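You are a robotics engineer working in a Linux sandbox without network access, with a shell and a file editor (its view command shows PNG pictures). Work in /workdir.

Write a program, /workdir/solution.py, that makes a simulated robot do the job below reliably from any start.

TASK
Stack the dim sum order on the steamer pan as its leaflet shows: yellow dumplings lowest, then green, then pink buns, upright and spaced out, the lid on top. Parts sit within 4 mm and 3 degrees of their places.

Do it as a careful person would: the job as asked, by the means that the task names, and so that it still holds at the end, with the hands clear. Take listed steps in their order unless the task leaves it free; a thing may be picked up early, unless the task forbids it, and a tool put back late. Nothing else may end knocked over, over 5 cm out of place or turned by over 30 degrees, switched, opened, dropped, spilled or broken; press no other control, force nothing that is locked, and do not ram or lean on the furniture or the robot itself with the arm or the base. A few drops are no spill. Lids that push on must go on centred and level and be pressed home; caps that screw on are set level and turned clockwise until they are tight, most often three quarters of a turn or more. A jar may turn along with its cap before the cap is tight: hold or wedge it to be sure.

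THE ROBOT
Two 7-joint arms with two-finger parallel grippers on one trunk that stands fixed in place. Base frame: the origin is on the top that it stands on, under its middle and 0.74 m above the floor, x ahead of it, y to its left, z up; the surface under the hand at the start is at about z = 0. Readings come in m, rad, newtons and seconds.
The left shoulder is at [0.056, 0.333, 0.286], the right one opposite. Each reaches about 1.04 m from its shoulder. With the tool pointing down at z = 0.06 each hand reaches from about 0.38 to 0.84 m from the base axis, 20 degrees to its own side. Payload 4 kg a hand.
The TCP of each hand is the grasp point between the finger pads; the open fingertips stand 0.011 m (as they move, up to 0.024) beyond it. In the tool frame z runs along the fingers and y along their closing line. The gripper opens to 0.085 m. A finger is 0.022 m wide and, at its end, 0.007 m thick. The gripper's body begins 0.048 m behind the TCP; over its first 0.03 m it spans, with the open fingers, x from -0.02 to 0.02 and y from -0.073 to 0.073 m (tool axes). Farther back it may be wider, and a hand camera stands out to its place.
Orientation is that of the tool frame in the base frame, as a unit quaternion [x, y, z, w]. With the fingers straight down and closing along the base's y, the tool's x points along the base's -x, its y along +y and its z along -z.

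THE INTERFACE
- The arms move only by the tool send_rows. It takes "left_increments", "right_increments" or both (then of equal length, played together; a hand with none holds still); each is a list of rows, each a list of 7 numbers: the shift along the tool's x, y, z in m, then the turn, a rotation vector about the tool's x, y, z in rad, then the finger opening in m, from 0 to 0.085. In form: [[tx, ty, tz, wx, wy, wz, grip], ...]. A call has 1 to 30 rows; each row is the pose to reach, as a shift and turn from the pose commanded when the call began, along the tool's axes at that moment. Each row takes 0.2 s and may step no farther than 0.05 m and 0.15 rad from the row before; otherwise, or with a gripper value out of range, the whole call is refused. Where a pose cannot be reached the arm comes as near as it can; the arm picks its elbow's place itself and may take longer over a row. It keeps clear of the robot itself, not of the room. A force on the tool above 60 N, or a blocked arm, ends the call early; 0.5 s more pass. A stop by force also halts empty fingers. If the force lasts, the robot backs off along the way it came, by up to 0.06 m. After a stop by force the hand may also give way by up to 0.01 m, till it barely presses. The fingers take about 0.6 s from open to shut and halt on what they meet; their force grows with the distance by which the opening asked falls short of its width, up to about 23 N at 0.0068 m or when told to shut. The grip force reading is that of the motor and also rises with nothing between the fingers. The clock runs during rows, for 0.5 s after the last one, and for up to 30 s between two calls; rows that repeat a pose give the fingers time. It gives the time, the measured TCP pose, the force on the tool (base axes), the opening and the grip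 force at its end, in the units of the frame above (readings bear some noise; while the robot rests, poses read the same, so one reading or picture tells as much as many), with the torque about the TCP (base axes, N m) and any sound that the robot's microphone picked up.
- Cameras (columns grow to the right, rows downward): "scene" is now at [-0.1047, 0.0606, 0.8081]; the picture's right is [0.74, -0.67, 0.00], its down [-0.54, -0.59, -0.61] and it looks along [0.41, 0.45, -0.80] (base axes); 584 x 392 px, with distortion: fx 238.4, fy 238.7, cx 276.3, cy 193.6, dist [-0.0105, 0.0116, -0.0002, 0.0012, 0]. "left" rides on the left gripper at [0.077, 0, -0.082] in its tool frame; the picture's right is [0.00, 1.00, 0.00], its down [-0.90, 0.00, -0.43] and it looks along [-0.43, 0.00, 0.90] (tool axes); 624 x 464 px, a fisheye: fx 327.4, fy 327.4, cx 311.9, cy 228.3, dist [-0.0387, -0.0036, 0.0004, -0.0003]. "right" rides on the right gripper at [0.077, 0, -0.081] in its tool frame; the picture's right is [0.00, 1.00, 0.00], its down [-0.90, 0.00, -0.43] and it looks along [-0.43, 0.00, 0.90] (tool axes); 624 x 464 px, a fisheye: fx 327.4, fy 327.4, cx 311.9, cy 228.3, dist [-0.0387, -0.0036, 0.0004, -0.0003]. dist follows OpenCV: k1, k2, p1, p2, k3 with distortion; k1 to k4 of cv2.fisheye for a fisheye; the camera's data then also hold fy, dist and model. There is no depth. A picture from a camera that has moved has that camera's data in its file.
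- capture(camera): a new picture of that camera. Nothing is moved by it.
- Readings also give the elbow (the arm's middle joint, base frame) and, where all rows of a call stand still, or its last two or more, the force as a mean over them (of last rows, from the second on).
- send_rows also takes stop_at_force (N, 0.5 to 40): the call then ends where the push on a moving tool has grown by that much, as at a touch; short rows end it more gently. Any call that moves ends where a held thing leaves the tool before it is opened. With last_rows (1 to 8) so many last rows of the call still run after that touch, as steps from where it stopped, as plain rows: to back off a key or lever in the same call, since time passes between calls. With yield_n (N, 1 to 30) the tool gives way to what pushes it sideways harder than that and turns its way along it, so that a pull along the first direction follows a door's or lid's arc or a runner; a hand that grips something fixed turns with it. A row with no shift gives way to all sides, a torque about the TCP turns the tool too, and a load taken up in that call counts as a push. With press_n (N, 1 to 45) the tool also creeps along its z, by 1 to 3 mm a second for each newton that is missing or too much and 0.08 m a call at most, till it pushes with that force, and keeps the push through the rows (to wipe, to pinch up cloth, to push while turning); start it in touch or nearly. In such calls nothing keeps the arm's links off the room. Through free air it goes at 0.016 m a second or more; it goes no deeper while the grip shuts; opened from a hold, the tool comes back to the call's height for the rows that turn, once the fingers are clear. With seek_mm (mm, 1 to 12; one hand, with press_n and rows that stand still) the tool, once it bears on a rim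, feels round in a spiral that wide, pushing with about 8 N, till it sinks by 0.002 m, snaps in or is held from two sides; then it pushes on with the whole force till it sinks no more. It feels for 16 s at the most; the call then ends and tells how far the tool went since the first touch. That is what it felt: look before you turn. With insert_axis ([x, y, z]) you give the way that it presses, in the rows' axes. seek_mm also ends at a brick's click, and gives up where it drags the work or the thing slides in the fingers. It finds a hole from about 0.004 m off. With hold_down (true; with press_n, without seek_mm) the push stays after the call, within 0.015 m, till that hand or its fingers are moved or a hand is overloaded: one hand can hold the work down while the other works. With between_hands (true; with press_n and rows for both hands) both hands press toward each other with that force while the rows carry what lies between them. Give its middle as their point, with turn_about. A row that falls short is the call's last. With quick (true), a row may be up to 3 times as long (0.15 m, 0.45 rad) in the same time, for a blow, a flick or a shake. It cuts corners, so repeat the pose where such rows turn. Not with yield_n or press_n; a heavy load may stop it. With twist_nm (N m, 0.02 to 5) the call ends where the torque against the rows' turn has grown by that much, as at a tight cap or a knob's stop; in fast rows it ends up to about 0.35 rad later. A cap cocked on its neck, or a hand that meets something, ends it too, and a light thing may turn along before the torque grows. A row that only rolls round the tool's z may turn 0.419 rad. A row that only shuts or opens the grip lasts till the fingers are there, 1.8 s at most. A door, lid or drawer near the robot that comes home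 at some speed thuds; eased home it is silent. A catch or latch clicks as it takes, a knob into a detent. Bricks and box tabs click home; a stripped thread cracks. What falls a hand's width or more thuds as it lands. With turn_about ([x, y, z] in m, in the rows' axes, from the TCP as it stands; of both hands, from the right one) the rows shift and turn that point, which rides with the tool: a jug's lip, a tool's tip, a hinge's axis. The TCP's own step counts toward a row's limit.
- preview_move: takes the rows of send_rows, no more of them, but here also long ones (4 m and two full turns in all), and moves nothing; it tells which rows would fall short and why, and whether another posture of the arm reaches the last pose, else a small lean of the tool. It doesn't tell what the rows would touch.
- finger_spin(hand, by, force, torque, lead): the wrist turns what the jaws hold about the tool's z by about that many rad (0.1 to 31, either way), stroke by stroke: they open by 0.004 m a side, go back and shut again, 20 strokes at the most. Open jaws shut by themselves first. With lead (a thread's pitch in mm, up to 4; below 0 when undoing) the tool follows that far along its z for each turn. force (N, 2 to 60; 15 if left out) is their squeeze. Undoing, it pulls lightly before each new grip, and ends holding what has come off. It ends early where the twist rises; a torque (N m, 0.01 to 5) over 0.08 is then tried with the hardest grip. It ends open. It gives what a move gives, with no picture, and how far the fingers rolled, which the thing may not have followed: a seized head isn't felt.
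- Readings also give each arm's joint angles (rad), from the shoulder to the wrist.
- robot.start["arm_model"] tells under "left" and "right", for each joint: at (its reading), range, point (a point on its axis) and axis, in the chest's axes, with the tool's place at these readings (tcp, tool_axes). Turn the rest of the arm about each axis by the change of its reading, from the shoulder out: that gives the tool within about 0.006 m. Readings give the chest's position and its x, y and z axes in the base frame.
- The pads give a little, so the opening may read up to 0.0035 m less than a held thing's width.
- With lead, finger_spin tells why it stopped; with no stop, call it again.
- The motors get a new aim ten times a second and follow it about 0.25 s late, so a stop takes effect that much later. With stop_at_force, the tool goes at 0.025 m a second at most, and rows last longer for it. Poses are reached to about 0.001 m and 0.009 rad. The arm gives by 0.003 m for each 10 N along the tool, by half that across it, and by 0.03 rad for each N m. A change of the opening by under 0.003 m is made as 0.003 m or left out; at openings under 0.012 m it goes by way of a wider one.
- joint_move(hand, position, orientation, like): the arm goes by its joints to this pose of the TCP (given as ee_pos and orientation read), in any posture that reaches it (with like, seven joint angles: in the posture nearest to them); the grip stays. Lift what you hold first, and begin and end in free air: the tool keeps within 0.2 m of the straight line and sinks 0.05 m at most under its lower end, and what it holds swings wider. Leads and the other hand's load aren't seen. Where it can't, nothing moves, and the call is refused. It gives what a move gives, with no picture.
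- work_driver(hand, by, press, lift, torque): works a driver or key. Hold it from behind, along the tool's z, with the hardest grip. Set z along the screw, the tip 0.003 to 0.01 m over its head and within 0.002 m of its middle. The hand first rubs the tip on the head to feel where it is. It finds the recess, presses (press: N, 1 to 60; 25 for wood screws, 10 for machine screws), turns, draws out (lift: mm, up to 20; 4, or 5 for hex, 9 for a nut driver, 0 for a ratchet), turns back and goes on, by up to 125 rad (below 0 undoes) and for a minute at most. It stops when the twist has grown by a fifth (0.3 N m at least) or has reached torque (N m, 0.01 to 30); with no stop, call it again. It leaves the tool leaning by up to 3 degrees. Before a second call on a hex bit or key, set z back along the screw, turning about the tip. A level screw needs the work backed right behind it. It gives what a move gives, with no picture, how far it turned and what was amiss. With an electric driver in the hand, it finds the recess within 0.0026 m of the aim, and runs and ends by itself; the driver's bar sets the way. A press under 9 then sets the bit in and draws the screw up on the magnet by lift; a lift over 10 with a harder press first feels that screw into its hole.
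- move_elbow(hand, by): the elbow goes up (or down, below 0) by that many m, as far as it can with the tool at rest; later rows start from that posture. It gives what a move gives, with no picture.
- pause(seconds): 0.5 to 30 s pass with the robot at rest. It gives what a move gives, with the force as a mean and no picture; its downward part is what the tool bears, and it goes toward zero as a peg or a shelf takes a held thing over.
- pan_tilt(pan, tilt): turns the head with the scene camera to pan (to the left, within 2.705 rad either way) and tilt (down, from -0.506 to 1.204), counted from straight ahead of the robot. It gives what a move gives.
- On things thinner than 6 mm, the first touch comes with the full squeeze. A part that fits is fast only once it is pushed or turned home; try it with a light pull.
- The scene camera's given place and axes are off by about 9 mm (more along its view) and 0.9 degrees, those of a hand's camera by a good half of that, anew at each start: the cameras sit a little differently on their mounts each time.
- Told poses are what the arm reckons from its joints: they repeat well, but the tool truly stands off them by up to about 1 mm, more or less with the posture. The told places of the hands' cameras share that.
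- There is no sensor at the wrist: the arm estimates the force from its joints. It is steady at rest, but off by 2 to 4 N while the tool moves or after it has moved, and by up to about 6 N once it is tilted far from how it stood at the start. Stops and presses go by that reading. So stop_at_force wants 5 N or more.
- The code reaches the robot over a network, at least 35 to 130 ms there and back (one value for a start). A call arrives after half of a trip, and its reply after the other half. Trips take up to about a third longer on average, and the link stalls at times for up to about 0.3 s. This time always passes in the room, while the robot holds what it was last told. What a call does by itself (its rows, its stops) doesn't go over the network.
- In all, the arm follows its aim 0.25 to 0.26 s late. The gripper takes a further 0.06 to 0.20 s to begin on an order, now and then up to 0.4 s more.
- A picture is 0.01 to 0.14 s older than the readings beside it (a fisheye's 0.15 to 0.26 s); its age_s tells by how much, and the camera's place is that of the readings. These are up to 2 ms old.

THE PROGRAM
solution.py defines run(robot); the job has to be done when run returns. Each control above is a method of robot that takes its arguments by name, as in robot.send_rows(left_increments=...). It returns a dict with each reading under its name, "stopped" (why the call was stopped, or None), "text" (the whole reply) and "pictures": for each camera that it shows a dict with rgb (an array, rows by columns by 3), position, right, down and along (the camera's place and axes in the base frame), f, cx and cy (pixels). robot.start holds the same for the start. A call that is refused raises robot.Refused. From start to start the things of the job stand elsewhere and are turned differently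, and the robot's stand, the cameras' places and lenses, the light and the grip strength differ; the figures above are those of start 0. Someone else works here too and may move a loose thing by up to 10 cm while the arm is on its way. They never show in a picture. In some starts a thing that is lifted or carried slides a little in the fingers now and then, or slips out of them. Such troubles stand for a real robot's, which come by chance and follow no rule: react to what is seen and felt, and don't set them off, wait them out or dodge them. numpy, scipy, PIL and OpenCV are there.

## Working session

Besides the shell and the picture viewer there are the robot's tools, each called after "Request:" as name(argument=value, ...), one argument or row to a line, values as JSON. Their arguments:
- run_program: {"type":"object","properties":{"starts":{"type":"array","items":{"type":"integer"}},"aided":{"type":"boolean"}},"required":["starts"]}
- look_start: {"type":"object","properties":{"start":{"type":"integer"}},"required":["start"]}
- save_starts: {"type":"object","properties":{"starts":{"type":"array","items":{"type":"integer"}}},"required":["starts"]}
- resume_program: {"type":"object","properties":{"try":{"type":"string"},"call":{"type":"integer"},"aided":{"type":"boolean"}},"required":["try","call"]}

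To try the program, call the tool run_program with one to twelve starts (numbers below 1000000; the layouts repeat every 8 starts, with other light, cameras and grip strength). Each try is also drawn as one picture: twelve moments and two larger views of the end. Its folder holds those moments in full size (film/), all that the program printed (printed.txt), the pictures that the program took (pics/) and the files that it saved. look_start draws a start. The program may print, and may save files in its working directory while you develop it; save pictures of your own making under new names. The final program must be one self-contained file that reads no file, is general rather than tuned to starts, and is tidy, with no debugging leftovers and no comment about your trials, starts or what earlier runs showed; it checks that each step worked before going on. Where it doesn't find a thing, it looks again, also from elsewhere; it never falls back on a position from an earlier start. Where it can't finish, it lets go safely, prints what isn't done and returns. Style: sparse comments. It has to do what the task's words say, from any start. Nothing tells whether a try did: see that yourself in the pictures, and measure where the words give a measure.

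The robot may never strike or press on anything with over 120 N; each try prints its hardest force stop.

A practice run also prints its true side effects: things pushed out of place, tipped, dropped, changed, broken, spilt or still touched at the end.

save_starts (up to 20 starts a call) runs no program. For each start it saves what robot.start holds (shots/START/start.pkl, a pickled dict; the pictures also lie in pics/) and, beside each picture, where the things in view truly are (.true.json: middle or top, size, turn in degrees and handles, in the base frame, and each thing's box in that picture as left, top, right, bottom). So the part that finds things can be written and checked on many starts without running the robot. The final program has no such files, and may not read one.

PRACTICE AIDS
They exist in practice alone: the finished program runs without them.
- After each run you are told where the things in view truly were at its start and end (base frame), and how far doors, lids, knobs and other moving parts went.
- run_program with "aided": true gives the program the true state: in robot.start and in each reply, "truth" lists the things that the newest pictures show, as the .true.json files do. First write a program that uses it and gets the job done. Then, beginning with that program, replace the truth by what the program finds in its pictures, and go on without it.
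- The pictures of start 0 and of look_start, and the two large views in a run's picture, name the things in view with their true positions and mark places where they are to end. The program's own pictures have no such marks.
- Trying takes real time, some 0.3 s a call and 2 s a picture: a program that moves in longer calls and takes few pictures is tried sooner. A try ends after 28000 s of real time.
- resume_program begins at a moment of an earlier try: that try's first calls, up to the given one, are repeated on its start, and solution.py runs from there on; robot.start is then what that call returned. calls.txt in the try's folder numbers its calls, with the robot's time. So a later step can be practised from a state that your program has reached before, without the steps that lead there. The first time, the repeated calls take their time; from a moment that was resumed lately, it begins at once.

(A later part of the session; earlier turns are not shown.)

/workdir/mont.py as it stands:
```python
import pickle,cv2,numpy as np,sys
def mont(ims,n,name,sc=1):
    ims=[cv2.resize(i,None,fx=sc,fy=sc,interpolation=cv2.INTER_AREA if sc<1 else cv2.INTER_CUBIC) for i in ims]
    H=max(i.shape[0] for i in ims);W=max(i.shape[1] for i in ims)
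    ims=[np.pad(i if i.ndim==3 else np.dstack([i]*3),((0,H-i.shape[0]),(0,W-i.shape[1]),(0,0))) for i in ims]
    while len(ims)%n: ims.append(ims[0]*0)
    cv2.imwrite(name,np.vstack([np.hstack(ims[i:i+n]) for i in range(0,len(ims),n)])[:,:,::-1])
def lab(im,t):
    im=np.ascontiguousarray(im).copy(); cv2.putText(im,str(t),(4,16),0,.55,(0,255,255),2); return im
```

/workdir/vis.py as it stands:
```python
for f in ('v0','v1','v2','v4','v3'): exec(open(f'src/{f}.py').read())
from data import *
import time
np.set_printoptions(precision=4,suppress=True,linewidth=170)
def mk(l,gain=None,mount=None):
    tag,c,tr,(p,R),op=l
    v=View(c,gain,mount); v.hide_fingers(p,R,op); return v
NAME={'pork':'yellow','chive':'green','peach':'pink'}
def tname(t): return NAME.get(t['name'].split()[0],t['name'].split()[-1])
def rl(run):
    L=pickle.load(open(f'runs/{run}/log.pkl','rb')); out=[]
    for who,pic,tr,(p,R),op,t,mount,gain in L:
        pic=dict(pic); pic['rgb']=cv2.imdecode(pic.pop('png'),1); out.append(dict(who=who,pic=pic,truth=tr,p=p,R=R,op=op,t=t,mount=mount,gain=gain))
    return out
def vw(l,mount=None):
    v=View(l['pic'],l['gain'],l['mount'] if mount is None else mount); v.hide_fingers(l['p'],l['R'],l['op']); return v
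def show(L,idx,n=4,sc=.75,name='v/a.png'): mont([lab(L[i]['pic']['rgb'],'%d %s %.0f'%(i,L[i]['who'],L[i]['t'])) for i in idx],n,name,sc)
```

Request:
run_program(
  starts=[112,113,114,115,116,117,118,119,120,121,124,125],
)

```text
start 112: the program ran to its end; ended at 593 s after 438 calls; force stops 0; side effects: none; picture: runs/051_start112/film.png
truly, at the start (base frame, m): dim sum basket middle [0.548, 0.223, 0.04], turned 82.0 degrees; pork dumpling middle [0.657, 0.729, 0.03], turned 82.0 degrees; pork dumpling middle [0.606, 0.811, 0.03], turned 132.0 degrees; pork dumpling middle [0.544, 0.82, 0.03], turned -178.0 degrees; pork dumpling middle [0.411, 0.764, 0.03], turned -128.0 degrees; dim sum basket middle [0.375, 0.238, 0.04], turned 82.0 degrees; chive dumpling middle [0.667, 0.803, 0.032], turned 82.0 degrees; chive dumpling middle [0.534, 0.747, 0.032], turned 132.0 degrees; chive dumpling middle [0.421, 0.837, 0.032], turned -178.0 degrees; dim sum basket middle [0.399, 0.411, 0.04], turned 82.0 degrees; peach bun middle [0.595, 0.738, 0.034], turned 82.0 degrees; peach bun middle [0.472, 0.755, 0.034], turned 132.0 degrees; peach bun middle [0.483, 0.828, 0.034], turned -178.0 degrees; dim sum lid middle [0.424, 0.614, 0.042], turned 82.0 degrees; dim sum leaflet middle [0.221, 0.59, 0.133], turned 82.0 degrees; staff t-shirt middle [0.261, 0.004, 0.044], its own corners (two of the hem, then the upper outer ends) [[0.356, -0.001, 0.004], [0.248, -0.014, 0.002], [0.359, 0.121, 0.012], [0.322, -0.065, 0.001]], the middle of its top edge [0.156, 0.051, 0.005], 12% lying open
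truly, at the end (base frame, m): dim sum basket middle [0.559, 0.499, 0.122], turned 82.0 degrees; dim sum basket middle [0.559, 0.499, 0.171], turned 82.0 degrees; dim sum basket middle [0.56, 0.499, 0.073], turned 82.0 degrees; dim sum lid middle [0.56, 0.499, 0.222], turned 82.0 degrees; steamer pan middle [0.56, 0.5, 0.032], turned 82.0 degrees; dim sum board middle [0.5, 0.508, 0.006], turned 82.0 degrees; dim sum leaflet middle [0.221, 0.59, 0.133], turned 82.0 degrees; dim sum tray middle [0.539, 0.783, 0.018], turned 82.0 degrees
The order is stacked.

start 113: the program ran to its end; ended at 579 s after 462 calls; force stops 0; side effects: none; picture: runs/051_start113/film.png
truly, at the start (base frame, m): dim sum basket middle [0.23, -0.228, 0.04], turned 33.0 degrees; pork dumpling middle [0.681, 0.025, 0.03], turned 33.0 degrees; pork dumpling middle [0.708, 0.118, 0.03], turned 83.0 degrees; pork dumpling middle [0.674, 0.169, 0.03], turned 133.0 degrees; pork dumpling middle [0.544, 0.232, 0.03], turned -177.0 degrees; dim sum basket middle [0.125, -0.088, 0.04], turned 33.0 degrees; chive dumpling middle [0.742, 0.066, 0.032], turned 33.0 degrees; chive dumpling middle [0.612, 0.129, 0.032], turned 83.0 degrees; chive dumpling middle [0.606, 0.273, 0.032], turned 133.0 degrees; dim sum basket middle [0.271, 0.008, 0.04], turned 33.0 degrees; peach bun middle [0.646, 0.077, 0.034], turned 33.0 degrees; peach bun middle [0.578, 0.18, 0.034], turned 83.0 degrees; peach bun middle [0.64, 0.221, 0.034], turned 133.0 degrees; dim sum lid middle [0.441, 0.123, 0.042], turned 33.0 degrees; dim sum leaflet middle [0.338, 0.31, 0.133], turned 37.0 degrees; steamer pan middle [0.444, -0.054, 0.032], turned 33.0 degrees
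truly, at the end (base frame, m): dim sum basket middle [0.444, -0.055, 0.122], turned 33.0 degrees; dim sum basket middle [0.444, -0.053, 0.171], turned 34.0 degrees; dim sum basket middle [0.444, -0.053, 0.073], turned 34.0 degrees; dim sum lid middle [0.445, -0.054, 0.222], turned 34.0 degrees; steamer pan middle [0.444, -0.054, 0.032], turned 33.0 degrees; dim sum board middle [0.411, -0.004, 0.006], turned 33.0 degrees; dim sum tray middle [0.643, 0.149, 0.018], turned 33.0 degrees; dim sum leaflet middle [0.338, 0.31, 0.133], turned 37.0 degrees
The order is stacked.

start 114: the program ran to its end; ended at 588 s after 438 calls; force stops 0; side effects: none; picture: runs/051_start114/film.png
truly, at the start (base frame, m): dim sum basket middle [0.581, 0.152, 0.04], turned 78.0 degrees; pork dumpling middle [0.725, 0.649, 0.03], turned 78.0 degrees; pork dumpling middle [0.68, 0.734, 0.03], turned 128.0 degrees; pork dumpling middle [0.619, 0.747, 0.03], turned 178.0 degrees; pork dumpling middle [0.482, 0.701, 0.03], turned -132.0 degrees; dim sum basket middle [0.409, 0.179, 0.04], turned 78.0 degrees; chive dumpling middle [0.604, 0.675, 0.032], turned 128.0 degrees; chive dumpling middle [0.498, 0.773, 0.032], turned 178.0 degrees; dim sum basket middle [0.445, 0.35, 0.04], turned 78.0 degrees; peach bun middle [0.664, 0.662, 0.034], turned 78.0 degrees; peach bun middle [0.543, 0.688, 0.034], turned 128.0 degrees; peach bun middle [0.558, 0.76, 0.034], turned 178.0 degrees; dim sum lid middle [0.485, 0.551, 0.042], turned 78.0 degrees; folded staff t-shirt middle [0.388, -0.334, 0.029], turned 79.0 degrees; folded staff t-shirt middle [0.395, -0.329, 0.01], turned 77.0 degrees; dim sum leaflet middle [0.256, 0.579, 0.133], turned 84.0 degrees
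truly, at the end (base frame, m): dim sum basket middle [0.612, 0.427, 0.122], turned 78.0 degrees; dim sum basket middle [0.612, 0.427, 0.171], turned 78.0 degrees; dim sum basket middle [0.612, 0.426, 0.073], turned 78.0 degrees; dim sum lid middle [0.613, 0.427, 0.222], turned 78.0 degrees; steamer pan middle [0.612, 0.427, 0.032], turned 78.0 degrees; dim sum board middle [0.553, 0.439, 0.006], turned 78.0 degrees; dim sum tray middle [0.611, 0.711, 0.018], turned 78.0 degrees; dim sum leaflet middle [0.256, 0.579, 0.133], turned 84.0 degrees
The order is stacked.

start 115: the program ran to its end; ended at 588 s after 452 calls; force stops 0; side effects: none; picture: runs/051_start115/film.png
truly, at the start (base frame, m): dim sum basket middle [0.574, 0.185, 0.04], turned 80.0 degrees; pork dumpling middle [0.702, 0.686, 0.03], turned 80.0 degrees; pork dumpling middle [0.655, 0.77, 0.03], turned 130.0 degrees; pork dumpling middle [0.594, 0.781, 0.03], turned 180.0 degrees; pork dumpling middle [0.458, 0.731, 0.03], turned -130.0 degrees; dim sum basket middle [0.401, 0.207, 0.04], turned 80.0 degrees; chive dumpling middle [0.716, 0.759, 0.032], turned 80.0 degrees; chive dumpling middle [0.58, 0.709, 0.032], turned 130.0 degrees; chive dumpling middle [0.472, 0.803, 0.032], turned 180.0 degrees; dim sum basket middle [0.432, 0.379, 0.04], turned 80.0 degrees; peach bun middle [0.641, 0.697, 0.034], turned 80.0 degrees; peach bun middle [0.519, 0.72, 0.034], turned 130.0 degrees; peach bun middle [0.533, 0.792, 0.034], turned 180.0 degrees; dim sum lid middle [0.466, 0.581, 0.042], turned 80.0 degrees; dim sum leaflet middle [0.248, 0.59, 0.133], turned 79.0 degrees; staff t-shirt middle [0.278, -0.023, 0.044], its own corners (two of the hem, then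 the upper outer ends) [[0.372, -0.031, 0.004], [0.264, -0.04, 0.002], [0.38, 0.09, 0.012], [0.336, -0.094, 0.001]], the middle of its top edge [0.175, 0.029, 0.005], 12% lying open
truly, at the end (base frame, m): dim sum basket middle [0.596, 0.461, 0.122], turned 80.0 degrees; dim sum basket middle [0.596, 0.461, 0.171], turned 80.0 degrees; dim sum basket middle [0.596, 0.461, 0.073], turned 80.0 degrees; dim sum lid middle [0.597, 0.461, 0.222], turned 80.0 degrees; steamer pan middle [0.596, 0.461, 0.032], turned 80.0 degrees; dim sum board middle [0.537, 0.471, 0.006], turned 80.0 degrees; dim sum tray middle [0.587, 0.745, 0.018], turned 80.0 degrees; dim sum leaflet middle [0.248, 0.59, 0.133], turned 79.0 degrees
The order is stacked.

start 116: the program ran to its end; ended at 543 s after 430 calls; force stops 0; side effects: none; picture: runs/051_start116/film.png
truly, at the start (base frame, m): dim sum basket middle [0.572, 0.184, 0.04], turned 78.0 degrees; pork dumpling middle [0.716, 0.681, 0.03], turned 78.0 degrees; pork dumpling middle [0.671, 0.766, 0.03], turned 128.0 degrees; pork dumpling middle [0.611, 0.779, 0.03], turned 178.0 degrees; pork dumpling middle [0.474, 0.733, 0.03], turned -132.0 degrees; dim sum basket middle [0.4, 0.211, 0.04], turned 78.0 degrees; chive dumpling middle [0.732, 0.753, 0.032], turned 78.0 degrees; chive dumpling middle [0.595, 0.707, 0.032], turned 128.0 degrees; chive dumpling middle [0.489, 0.805, 0.032], turned 178.0 degrees; dim sum basket middle [0.436, 0.382, 0.04], turned 78.0 degrees; peach bun middle [0.656, 0.694, 0.034], turned 78.0 degrees; peach bun middle [0.534, 0.72, 0.034], turned 128.0 degrees; peach bun middle [0.55, 0.792, 0.034], turned 178.0 degrees; dim sum lid middle [0.476, 0.583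, 0.042], turned 78.0 degrees; staff t-shirt middle [0.27, -0.015, 0.044], its own corners (two of the hem, then the upper outer ends) [[0.364, -0.026, 0.004], [0.255, -0.031, 0.002], [0.375, 0.095, 0.012], [0.325, -0.088, 0.001]], the middle of its top edge [0.168, 0.04, 0.005], 12% lying open; dim sum leaflet middle [0.259, 0.617, 0.133], turned 72.0 degrees
truly, at the end (base frame, m): dim sum basket middle [0.603, 0.458, 0.122], turned 78.0 degrees; dim sum basket middle [0.602, 0.459, 0.171], turned 77.0 degrees; dim sum basket middle [0.604, 0.459, 0.073], turned 78.0 degrees; dim sum lid middle [0.604, 0.458, 0.222], turned 77.0 degrees; steamer pan middle [0.603, 0.458, 0.032], turned 78.0 degrees; dim sum board middle [0.544, 0.471, 0.006], turned 78.0 degrees; dim sum tray middle [0.603, 0.743, 0.018], turned 78.0 degrees; dim sum leaflet middle [0.259, 0.617, 0.133], turned 72.0 degrees
The order is stacked.

start 117: the program ran to its end; ended at 675 s after 488 calls; force stops 0; side effects: none; picture: runs/051_start117/film.png
truly, at the start (base frame, m): dim sum basket middle [0.602, 0.106, 0.04], turned 78.0 degrees; pork dumpling middle [0.738, 0.605, 0.03], turned 79.0 degrees; pork dumpling middle [0.692, 0.689, 0.03], turned 129.0 degrees; pork dumpling middle [0.631, 0.702, 0.03], turned 179.0 degrees; pork dumpling middle [0.495, 0.653, 0.03], turned -131.0 degrees; dim sum basket middle [0.428, 0.13, 0.04], turned 79.0 degrees; chive dumpling middle [0.753, 0.677, 0.032], turned 79.0 degrees; chive dumpling middle [0.617, 0.629, 0.032], turned 129.0 degrees; chive dumpling middle [0.51, 0.726, 0.032], turned 179.0 degrees; dim sum basket middle [0.461, 0.302, 0.04], turned 79.0 degrees; peach bun middle [0.677, 0.617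, 0.034], turned 79.0 degrees; peach bun middle [0.556, 0.641, 0.034], turned 129.0 degrees; peach bun middle [0.57, 0.714, 0.034], turned 179.0 degrees; dim sum lid middle [0.5, 0.504, 0.042], turned 79.0 degrees; dim sum leaflet middle [0.564, 0.353, 0.089], turned 130.0 degrees; staff t-shirt middle [0.301, -0.097, 0.044], its own corners (two of the hem, then the upper outer ends) [[0.395, -0.107, 0.004], [0.287, -0.113, 0.002], [0.405, 0.014, 0.012], [0.358, -0.169, 0.001]], the middle of its top edge [0.199, -0.043, 0.005], 12% lying open
truly, at the end (base frame, m): dim sum basket middle [0.628, 0.381, 0.122], turned 78.0 degrees; dim sum basket middle [0.628, 0.381, 0.171], turned 78.0 degrees; dim sum basket middle [0.628, 0.381, 0.073], turned 79.0 degrees; dim sum lid middle [0.629, 0.381, 0.222], turned 78.0 degrees; steamer pan middle [0.628, 0.381, 0.032], turned 79.0 degrees; dim sum board middle [0.569, 0.393, 0.006], turned 79.0 degrees; dim sum tray middle [0.624, 0.665, 0.018], turned 79.0 degrees; folded staff t-shirt middle [0.414, -0.383, 0.029], turned 80.0 degrees
The leaflet lies on the parts; it is laid aside.
The order is stacked.

start 118: the program ran to its end; ended at 559 s after 442 calls; force stops 0; side effects: none; picture: runs/051_start118/film.png
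truly, at the start (base frame, m): dim sum basket middle [0.6, 0.128, 0.04], turned 81.0 degrees; pork dumpling middle [0.717, 0.632, 0.03], turned 81.0 degrees; pork dumpling middle [0.668, 0.715, 0.03], turned 131.0 degrees; pork dumpling middle [0.606, 0.725, 0.03], turned -179.0 degrees; pork dumpling middle [0.472, 0.671, 0.03], turned -129.0 degrees; dim sum basket middle [0.426, 0.146, 0.04], turned 81.0 degrees; chive dumpling middle [0.729, 0.705, 0.032], turned 81.0 degrees; chive dumpling middle [0.595, 0.652, 0.032], turned 131.0 degrees; chive dumpling middle [0.484, 0.744, 0.032], turned -179.0 degrees; dim sum basket middle [0.454, 0.319, 0.04], turned 81.0 degrees; peach bun middle [0.656, 0.642, 0.034], turned 81.0 degrees; peach bun middle [0.533, 0.661, 0.034], turned 131.0 degrees; peach bun middle [0.545, 0.734, 0.034], turned -179.0 degrees; dim sum lid middle [0.483, 0.522, 0.042], turned 81.0 degrees; folded staff t-shirt middle [0.433, -0.367, 0.029], turned 82.0 degrees; folded staff t-shirt middle [0.439, -0.362, 0.01], turned 80.0 degrees
truly, at the end (base frame, m): dim sum basket middle [0.616, 0.405, 0.122], turned 81.0 degrees; dim sum basket middle [0.616, 0.405, 0.171], turned 81.0 degrees; dim sum basket middle [0.617, 0.404, 0.073], turned 81.0 degrees; dim sum lid middle [0.616, 0.404, 0.222], turned 81.0 degrees; steamer pan middle [0.616, 0.404, 0.032], turned 81.0 degrees; dim sum board middle [0.557, 0.414, 0.006], turned 81.0 degrees; dim sum tray middle [0.601, 0.688, 0.018], turned 81.0 degrees; dim sum leaflet middle [0.245, 0.365, 0.133], turned 85.0 degrees
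The order is stacked.

start 119: the program ran to its end; ended at 654 s after 497 calls; force stops 0; side effects: none; picture: runs/051_start119/film.png
truly, at the start (base frame, m): dim sum basket middle [0.269, -0.226, 0.04], turned 35.0 degrees; pork dumpling middle [0.713, 0.04, 0.03], turned 35.0 degrees; pork dumpling middle [0.738, 0.133, 0.03], turned 85.0 degrees; pork dumpling middle [0.703, 0.184, 0.03], turned 135.0 degrees; pork dumpling middle [0.571, 0.243, 0.03], turned -175.0 degrees; dim sum basket middle [0.161, -0.089, 0.04], turned 35.0 degrees; chive dumpling middle [0.774, 0.082, 0.032], turned 35.0 degrees; chive dumpling middle [0.642, 0.141, 0.032], turned 85.0 degrees; chive dumpling middle [0.632, 0.285, 0.032], turned 135.0 degrees; dim sum basket middle [0.304, 0.011, 0.04], turned 35.0 degrees; peach bun middle [0.677, 0.09, 0.034], turned 35.0 degrees; peach bun middle [0.606, 0.192, 0.034], turned 85.0 degrees; peach bun middle [0.667, 0.234, 0.034], turned 135.0 degrees; dim sum lid middle [0.471, 0.131, 0.042], turned 35.0 degrees; dim sum leaflet middle [0.338, 0.308, 0.133], turned 37.0 degrees; dim sum board middle [0.444, 0.003, 0.006], turned 35.0 degrees
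truly, at the end (base frame, m): dim sum basket middle [0.478, -0.045, 0.122], turned 35.0 degrees; dim sum basket middle [0.478, -0.046, 0.171], turned 35.0 degrees; dim sum basket middle [0.478, -0.046, 0.073], turned 35.0 degrees; dim sum lid middle [0.478, -0.046, 0.222], turned 35.0 degrees; steamer pan middle [0.479, -0.046, 0.032], turned 35.0 degrees; dim sum board middle [0.444, 0.003, 0.006], turned 35.0 degrees; dim sum tray middle [0.672, 0.162, 0.018], turned 35.0 degrees; dim sum leaflet middle [0.338, 0.308, 0.133], turned 37.0 degrees
The order is stacked.

start 120: the program ran to its end; ended at 585 s after 447 calls; force stops 0; side effects: none; picture: runs/051_start120/film.png
truly, at the start (base frame, m): dim sum basket middle [0.548, 0.223, 0.04], turned 82.0 degrees; pork dumpling middle [0.657, 0.729, 0.03], turned 82.0 degrees; pork dumpling middle [0.606, 0.811, 0.03], turned 132.0 degrees; pork dumpling middle [0.544, 0.82, 0.03], turned -178.0 degrees; pork dumpling middle [0.411, 0.764, 0.03], turned -128.0 degrees; dim sum basket middle [0.375, 0.238, 0.04], turned 82.0 degrees; chive dumpling middle [0.667, 0.803, 0.032], turned 82.0 degrees; chive dumpling middle [0.534, 0.747, 0.032], turned 132.0 degrees; chive dumpling middle [0.421, 0.837, 0.032], turned -178.0 degrees; dim sum basket middle [0.399, 0.411, 0.04], turned 82.0 degrees; peach bun middle [0.595, 0.738, 0.034], turned 82.0 degrees; peach bun middle [0.472, 0.755, 0.034], turned 132.0 degrees; peach bun middle [0.483, 0.828, 0.034], turned -178.0 degrees; dim sum lid middle [0.424, 0.614, 0.042], turned 82.0 degrees; staff t-shirt middle [0.261, 0.004, 0.044], its own corners (two of the hem, then the upper outer ends) [[0.356, -0.001, 0.004], [0.248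, -0.014, 0.002], [0.359, 0.121, 0.012], [0.322, -0.065, 0.001]], the middle of its top edge [0.156, 0.051, 0.005], 12% lying open; dim sum leaflet middle [0.221, 0.59, 0.133], turned 82.0 degrees
truly, at the end (base frame, m): dim sum basket middle [0.559, 0.5, 0.122], turned 82.0 degrees; dim sum basket middle [0.559, 0.5, 0.171], turned 82.0 degrees; dim sum basket middle [0.561, 0.5, 0.073], turned 82.0 degrees; dim sum lid middle [0.559, 0.5, 0.222], turned 82.0 degrees; steamer pan middle [0.56, 0.5, 0.032], turned 82.0 degrees; dim sum board middle [0.5, 0.508, 0.006], turned 82.0 degrees; dim sum tray middle [0.539, 0.783, 0.018], turned 82.0 degrees; dim sum leaflet middle [0.221, 0.59, 0.133], turned 82.0 degrees
The order is stacked.

start 121: the program ran to its end; ended at 603 s after 448 calls; force stops 0; side effects: none; picture: runs/051_start121/film.png
truly, at the start (base frame, m): dim sum basket middle [0.23, -0.228, 0.04], turned 33.0 degrees; pork dumpling middle [0.681, 0.025, 0.03], turned 33.0 degrees; pork dumpling middle [0.708, 0.118, 0.03], turned 83.0 degrees; pork dumpling middle [0.674, 0.169, 0.03], turned 133.0 degrees; pork dumpling middle [0.544, 0.232, 0.03], turned -177.0 degrees; dim sum basket middle [0.125, -0.088, 0.04], turned 33.0 degrees; chive dumpling middle [0.742, 0.066, 0.032], turned 33.0 degrees; chive dumpling middle [0.612, 0.129, 0.032], turned 83.0 degrees; chive dumpling middle [0.606, 0.273, 0.032], turned 133.0 degrees; dim sum basket middle [0.271, 0.008, 0.04], turned 33.0 degrees; peach bun middle [0.646, 0.077, 0.034], turned 33.0 degrees; peach bun middle [0.578, 0.18, 0.034], turned 83.0 degrees; peach bun middle [0.64, 0.221, 0.034], turned 133.0 degrees; dim sum lid middle [0.441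, 0.123, 0.042], turned 33.0 degrees; dim sum leaflet middle [0.338, 0.31, 0.133], turned 37.0 degrees; dim sum tray middle [0.643, 0.149, 0.018], turned 33.0 degrees
truly, at the end (base frame, m): dim sum basket middle [0.444, -0.054, 0.122], turned 33.0 degrees; dim sum basket middle [0.442, -0.054, 0.171], turned 33.0 degrees; dim sum basket middle [0.446, -0.053, 0.073], turned 32.0 degrees; dim sum lid middle [0.443, -0.055, 0.222], turned 33.0 degrees; steamer pan middle [0.444, -0.054, 0.032], turned 33.0 degrees; dim sum board middle [0.411, -0.004, 0.006], turned 33.0 degrees; dim sum tray middle [0.643, 0.149, 0.018], turned 33.0 degrees; dim sum leaflet middle [0.338, 0.31, 0.133], turned 37.0 degrees
The order is stacked.

start 124: the program ran to its end; ended at 595 s after 456 calls; force stops 0; side effects: none; picture: runs/051_start124/film.png
truly, at the start (base frame, m): dim sum basket middle [0.572, 0.184, 0.04], turned 78.0 degrees; pork dumpling middle [0.716, 0.681, 0.03], turned 78.0 degrees; pork dumpling middle [0.671, 0.766, 0.03], turned 128.0 degrees; pork dumpling middle [0.611, 0.779, 0.03], turned 178.0 degrees; pork dumpling middle [0.474, 0.733, 0.03], turned -132.0 degrees; dim sum basket middle [0.4, 0.211, 0.04], turned 78.0 degrees; chive dumpling middle [0.732, 0.753, 0.032], turned 78.0 degrees; chive dumpling middle [0.595, 0.707, 0.032], turned 128.0 degrees; chive dumpling middle [0.489, 0.805, 0.032], turned 178.0 degrees; dim sum basket middle [0.436, 0.382, 0.04], turned 78.0 degrees; peach bun middle [0.656, 0.694, 0.034], turned 78.0 degrees; peach bun middle [0.534, 0.72, 0.034], turned 128.0 degrees; peach bun middle [0.55, 0.792, 0.034], turned 178.0 degrees; dim sum lid middle [0.476, 0.583, 0.042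], turned 78.0 degrees; staff t-shirt middle [0.27, -0.015, 0.044], its own corners (two of the hem, then the upper outer ends) [[0.364, -0.026, 0.004], [0.255, -0.031, 0.002], [0.375, 0.095, 0.012], [0.325, -0.088, 0.001]], the middle of its top edge [0.168, 0.04, 0.005], 12% lying open; dim sum board middle [0.544, 0.471, 0.006], turned 78.0 degrees
truly, at the end (base frame, m): dim sum basket middle [0.603, 0.457, 0.122], turned 78.0 degrees; dim sum basket middle [0.603, 0.457, 0.171], turned 78.0 degrees; dim sum basket middle [0.603, 0.458, 0.073], turned 78.0 degrees; dim sum lid middle [0.603, 0.458, 0.222], turned 78.0 degrees; steamer pan middle [0.603, 0.458, 0.032], turned 78.0 degrees; dim sum board middle [0.544, 0.471, 0.006], turned 78.0 degrees; dim sum tray middle [0.603, 0.743, 0.018], turned 78.0 degrees; dim sum leaflet middle [0.259, 0.617, 0.133], turned 72.0 degrees
The order is stacked.

start 125: the program ran to its end; ended at 676 s after 499 calls; force stops 0; side effects: none; picture: runs/051_start125/film.png
truly, at the start (base frame, m): dim sum basket middle [0.602, 0.106, 0.04], turned 78.0 degrees; pork dumpling middle [0.738, 0.605, 0.03], turned 79.0 degrees; pork dumpling middle [0.692, 0.689, 0.03], turned 129.0 degrees; pork dumpling middle [0.631, 0.702, 0.03], turned 179.0 degrees; pork dumpling middle [0.495, 0.653, 0.03], turned -131.0 degrees; dim sum basket middle [0.428, 0.13, 0.04], turned 79.0 degrees; chive dumpling middle [0.753, 0.677, 0.032], turned 79.0 degrees; chive dumpling middle [0.617, 0.629, 0.032], turned 129.0 degrees; chive dumpling middle [0.51, 0.726, 0.032], turned 179.0 degrees; dim sum basket middle [0.461, 0.302, 0.04], turned 79.0 degrees; peach bun middle [0.677, 0.617, 0.034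], turned 79.0 degrees; peach bun middle [0.556, 0.641, 0.034], turned 129.0 degrees; peach bun middle [0.57, 0.714, 0.034], turned 179.0 degrees; dim sum lid middle [0.5, 0.504, 0.042], turned 79.0 degrees; staff t-shirt middle [0.301, -0.097, 0.044], its own corners (two of the hem, then the upper outer ends) [[0.395, -0.107, 0.004], [0.287, -0.113, 0.002], [0.405, 0.014, 0.012], [0.358, -0.169, 0.001]], the middle of its top edge [0.199, -0.043, 0.005], 12% lying open; dim sum leaflet middle [0.564, 0.353, 0.089], turned 130.0 degrees
truly, at the end (base frame, m): dim sum basket middle [0.628, 0.381, 0.122], turned 78.0 degrees; dim sum basket middle [0.629, 0.381, 0.171], turned 79.0 degrees; dim sum basket middle [0.628, 0.38, 0.073], turned 79.0 degrees; dim sum lid middle [0.628, 0.382, 0.222], turned 78.0 degrees; steamer pan middle [0.628, 0.381, 0.032], turned 79.0 degrees; dim sum board middle [0.569, 0.393, 0.006], turned 79.0 degrees; dim sum tray middle [0.624, 0.665, 0.018], turned 79.0 degrees; folded staff t-shirt middle [0.414, -0.383, 0.029], turned 80.0 degrees
The leaflet lies on the parts; it is laid aside.
The order is stacked.
```

```bash
cd /workdir && OMP_NUM_THREADS=1 python3 chk.py 051; cp v/a.png v/chk051.png; cmp solution.py solution_051.py && echo same
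```

```text
112 | yellow 4: basket 1.0 pan 1.0 | green 3: basket 1.7 pan 1.7 | pink 3: basket 1.1 pan 1.1
113 | yellow 4: basket 1.4 pan 1.4 | green 3: basket 1.4 pan 1.4 | pink 3: basket 1.3 pan 1.3
114 | yellow 4: basket 1.5 pan 1.5 | green 3: basket 0.7 pan 0.7 | pink 3: basket 1.3 pan 1.3
115 | yellow 4: basket 0.9 pan 0.9 | green 3: basket 1.3 pan 1.3 | pink 3: basket 1.2 pan 1.2
116 | yellow 4: basket 1.7 pan 1.7 | green 3: basket 1.8 pan 1.8 | pink 3: basket 1.4 pan 1.4
117 | yellow 4: basket 1.2 pan 1.2 | green 3: basket 1.6 pan 1.6 | pink 3: basket 1.9 pan 1.9
118 | yellow 4: basket 1.8 pan 1.8 | green 3: basket 0.9 pan 0.9 | pink 3: basket 1.1 pan 1.1
119 | yellow 4: basket 1.4 pan 1.4 | green 3: basket 1.2 pan 1.2 | pink 3: basket 2.0 pan 2.0
120 | yellow 4: basket 1.7 pan 1.7 | green 3: basket 1.4 pan 1.4 | pink 3: basket 0.6 pan 0.6
121 | yellow 4: basket 2.3 pan 2.3 | green 3: basket 1.8 pan 1.8 | pink 3: basket 2.3 pan 2.3
124 | yellow 4: basket 1.8 pan 1.8 | green 3: basket 0.8 pan 0.8 | pink 3: basket 2.2 pan 2.2
125 | yellow 4: basket 1.0 pan 1.0 | green 3: basket 1.5 pan 1.5 | pink 3: basket 1.4 pan 1.4
same
```

View /workdir/v/chk051.png

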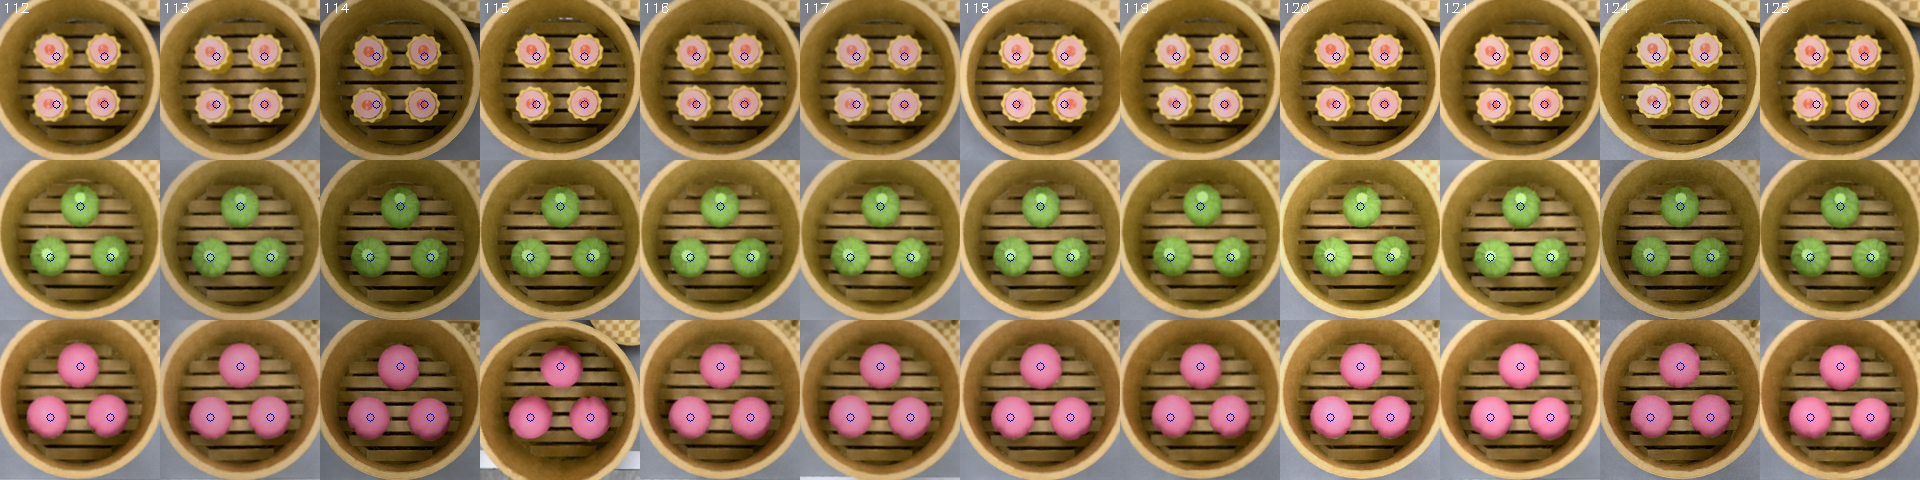

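```bash
cd /workdir && cmp solution.py runs/051_start125/solution.py && echo "solution.py is the file that ran"; for d in runs/051_*; do echo -n "${d##*start}:$(ls $d/pics | grep -c _left.png) "; done; echo; python3 - <<'E'
import glob,cv2
from mont import *
fs=sorted(glob.glob('runs/051_start119/pics/*_left.png'),key=lambda f:int(f.split('/')[-1].split('_')[0]))[11:]
mont([lab(cv2.resize(cv2.imread(f)[...,::-1],None,fx=.25,fy=.25,interpolation=cv2.INTER_AREA),f.split('/')[-1][:3]) for f in fs],12,'v/b.png',1)
E
```

```text
solution.py is the file that ran
112:117 113:116 114:114 115:120 116:114 117:132 118:117 119:127 120:118 121:116 124:120 125:132 
```

View /workdir/v/b.png

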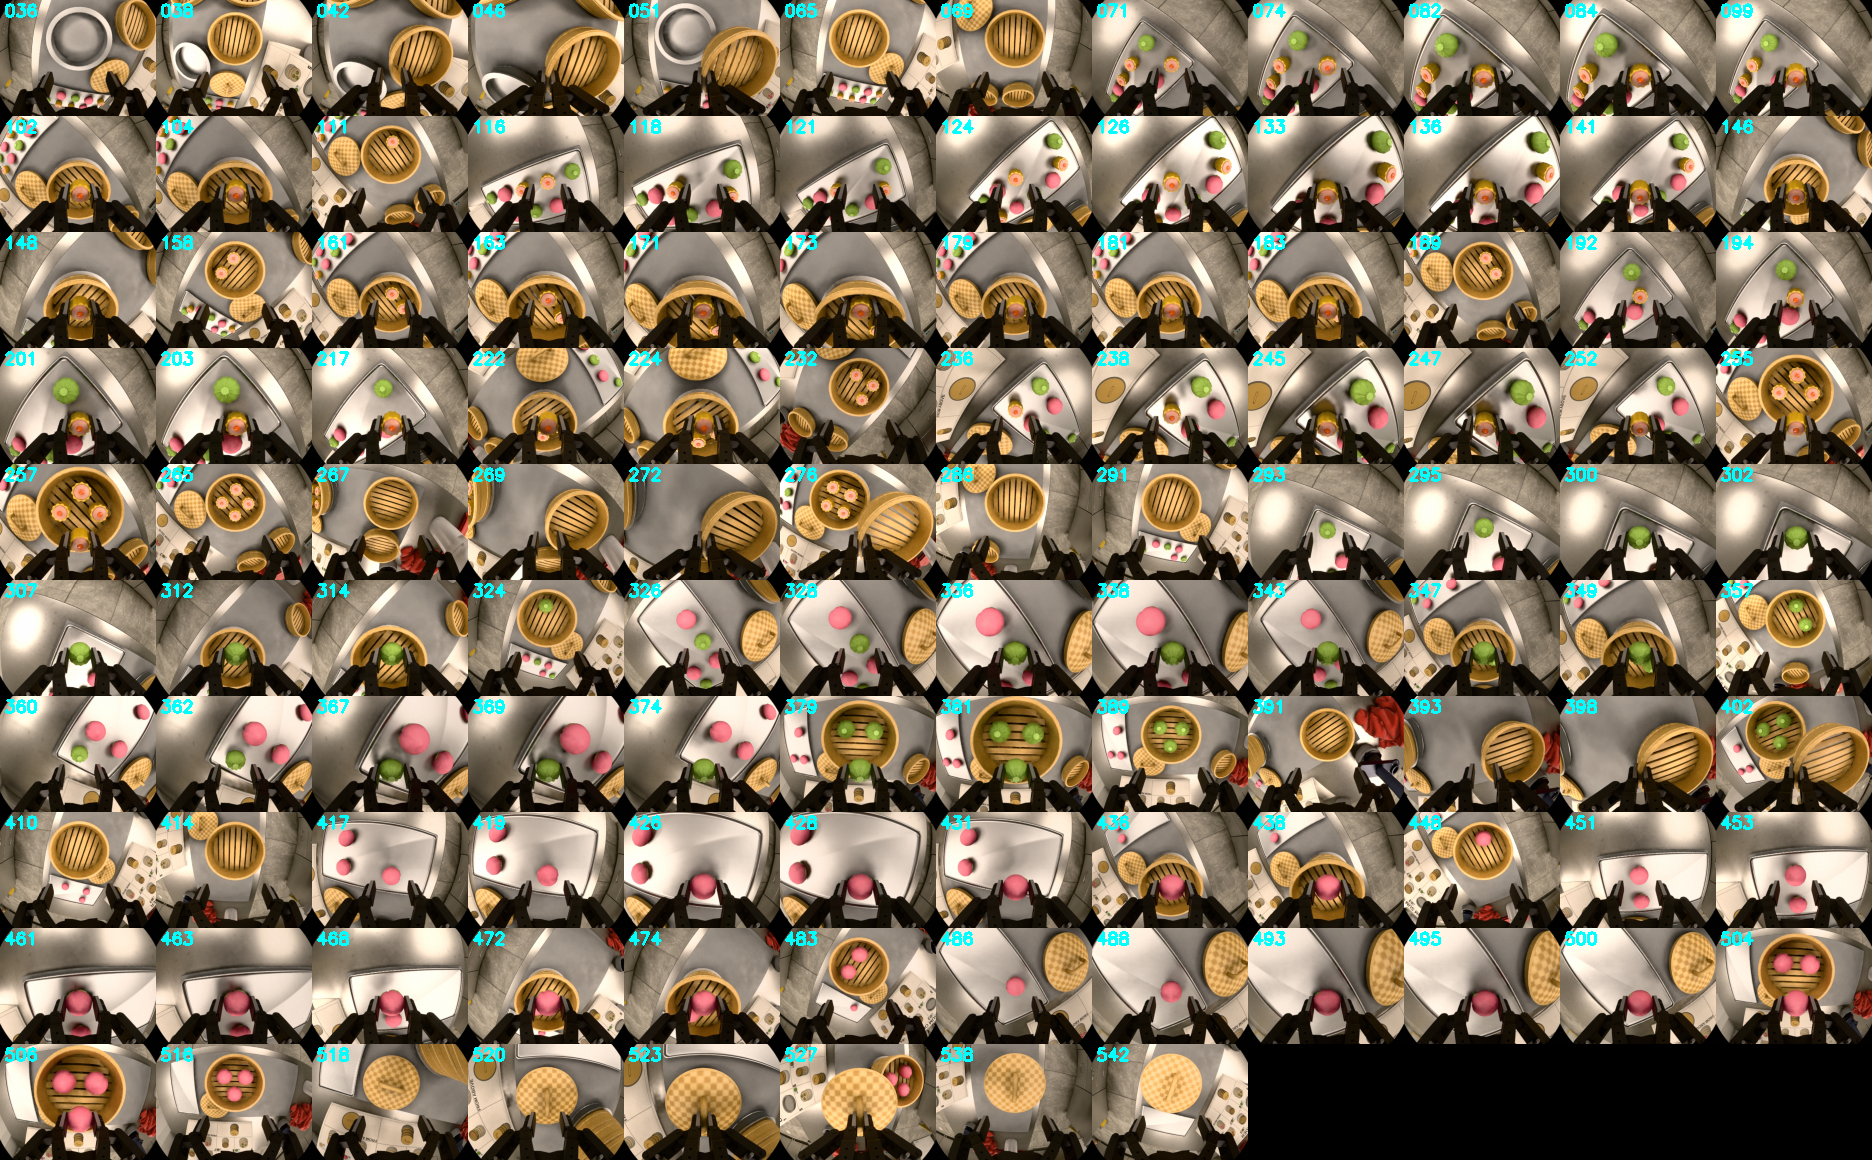

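View /workdir/runs/051_start125/film.png

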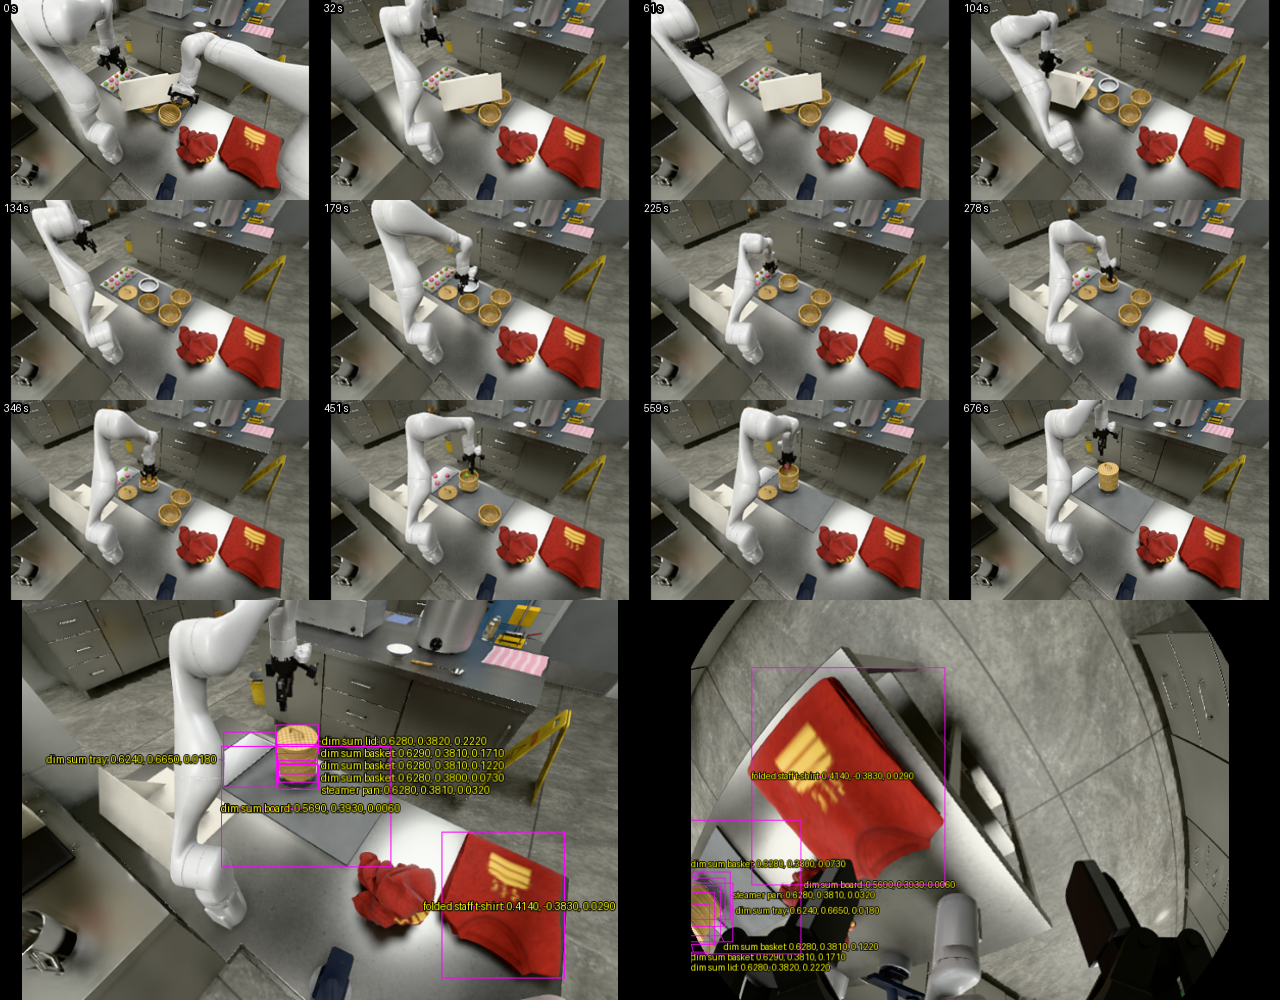

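```bash
cd /workdir && cmp solution.py solution_051.py && echo identical && python3 -m py_compile solution.py && echo compiles && wc -l solution.py && grep -nE "open\(|pickle|imread|imwrite|truth|np\.load|np\.save" solution.py | head
```

```text
identical
compiles
1614 solution.py
```

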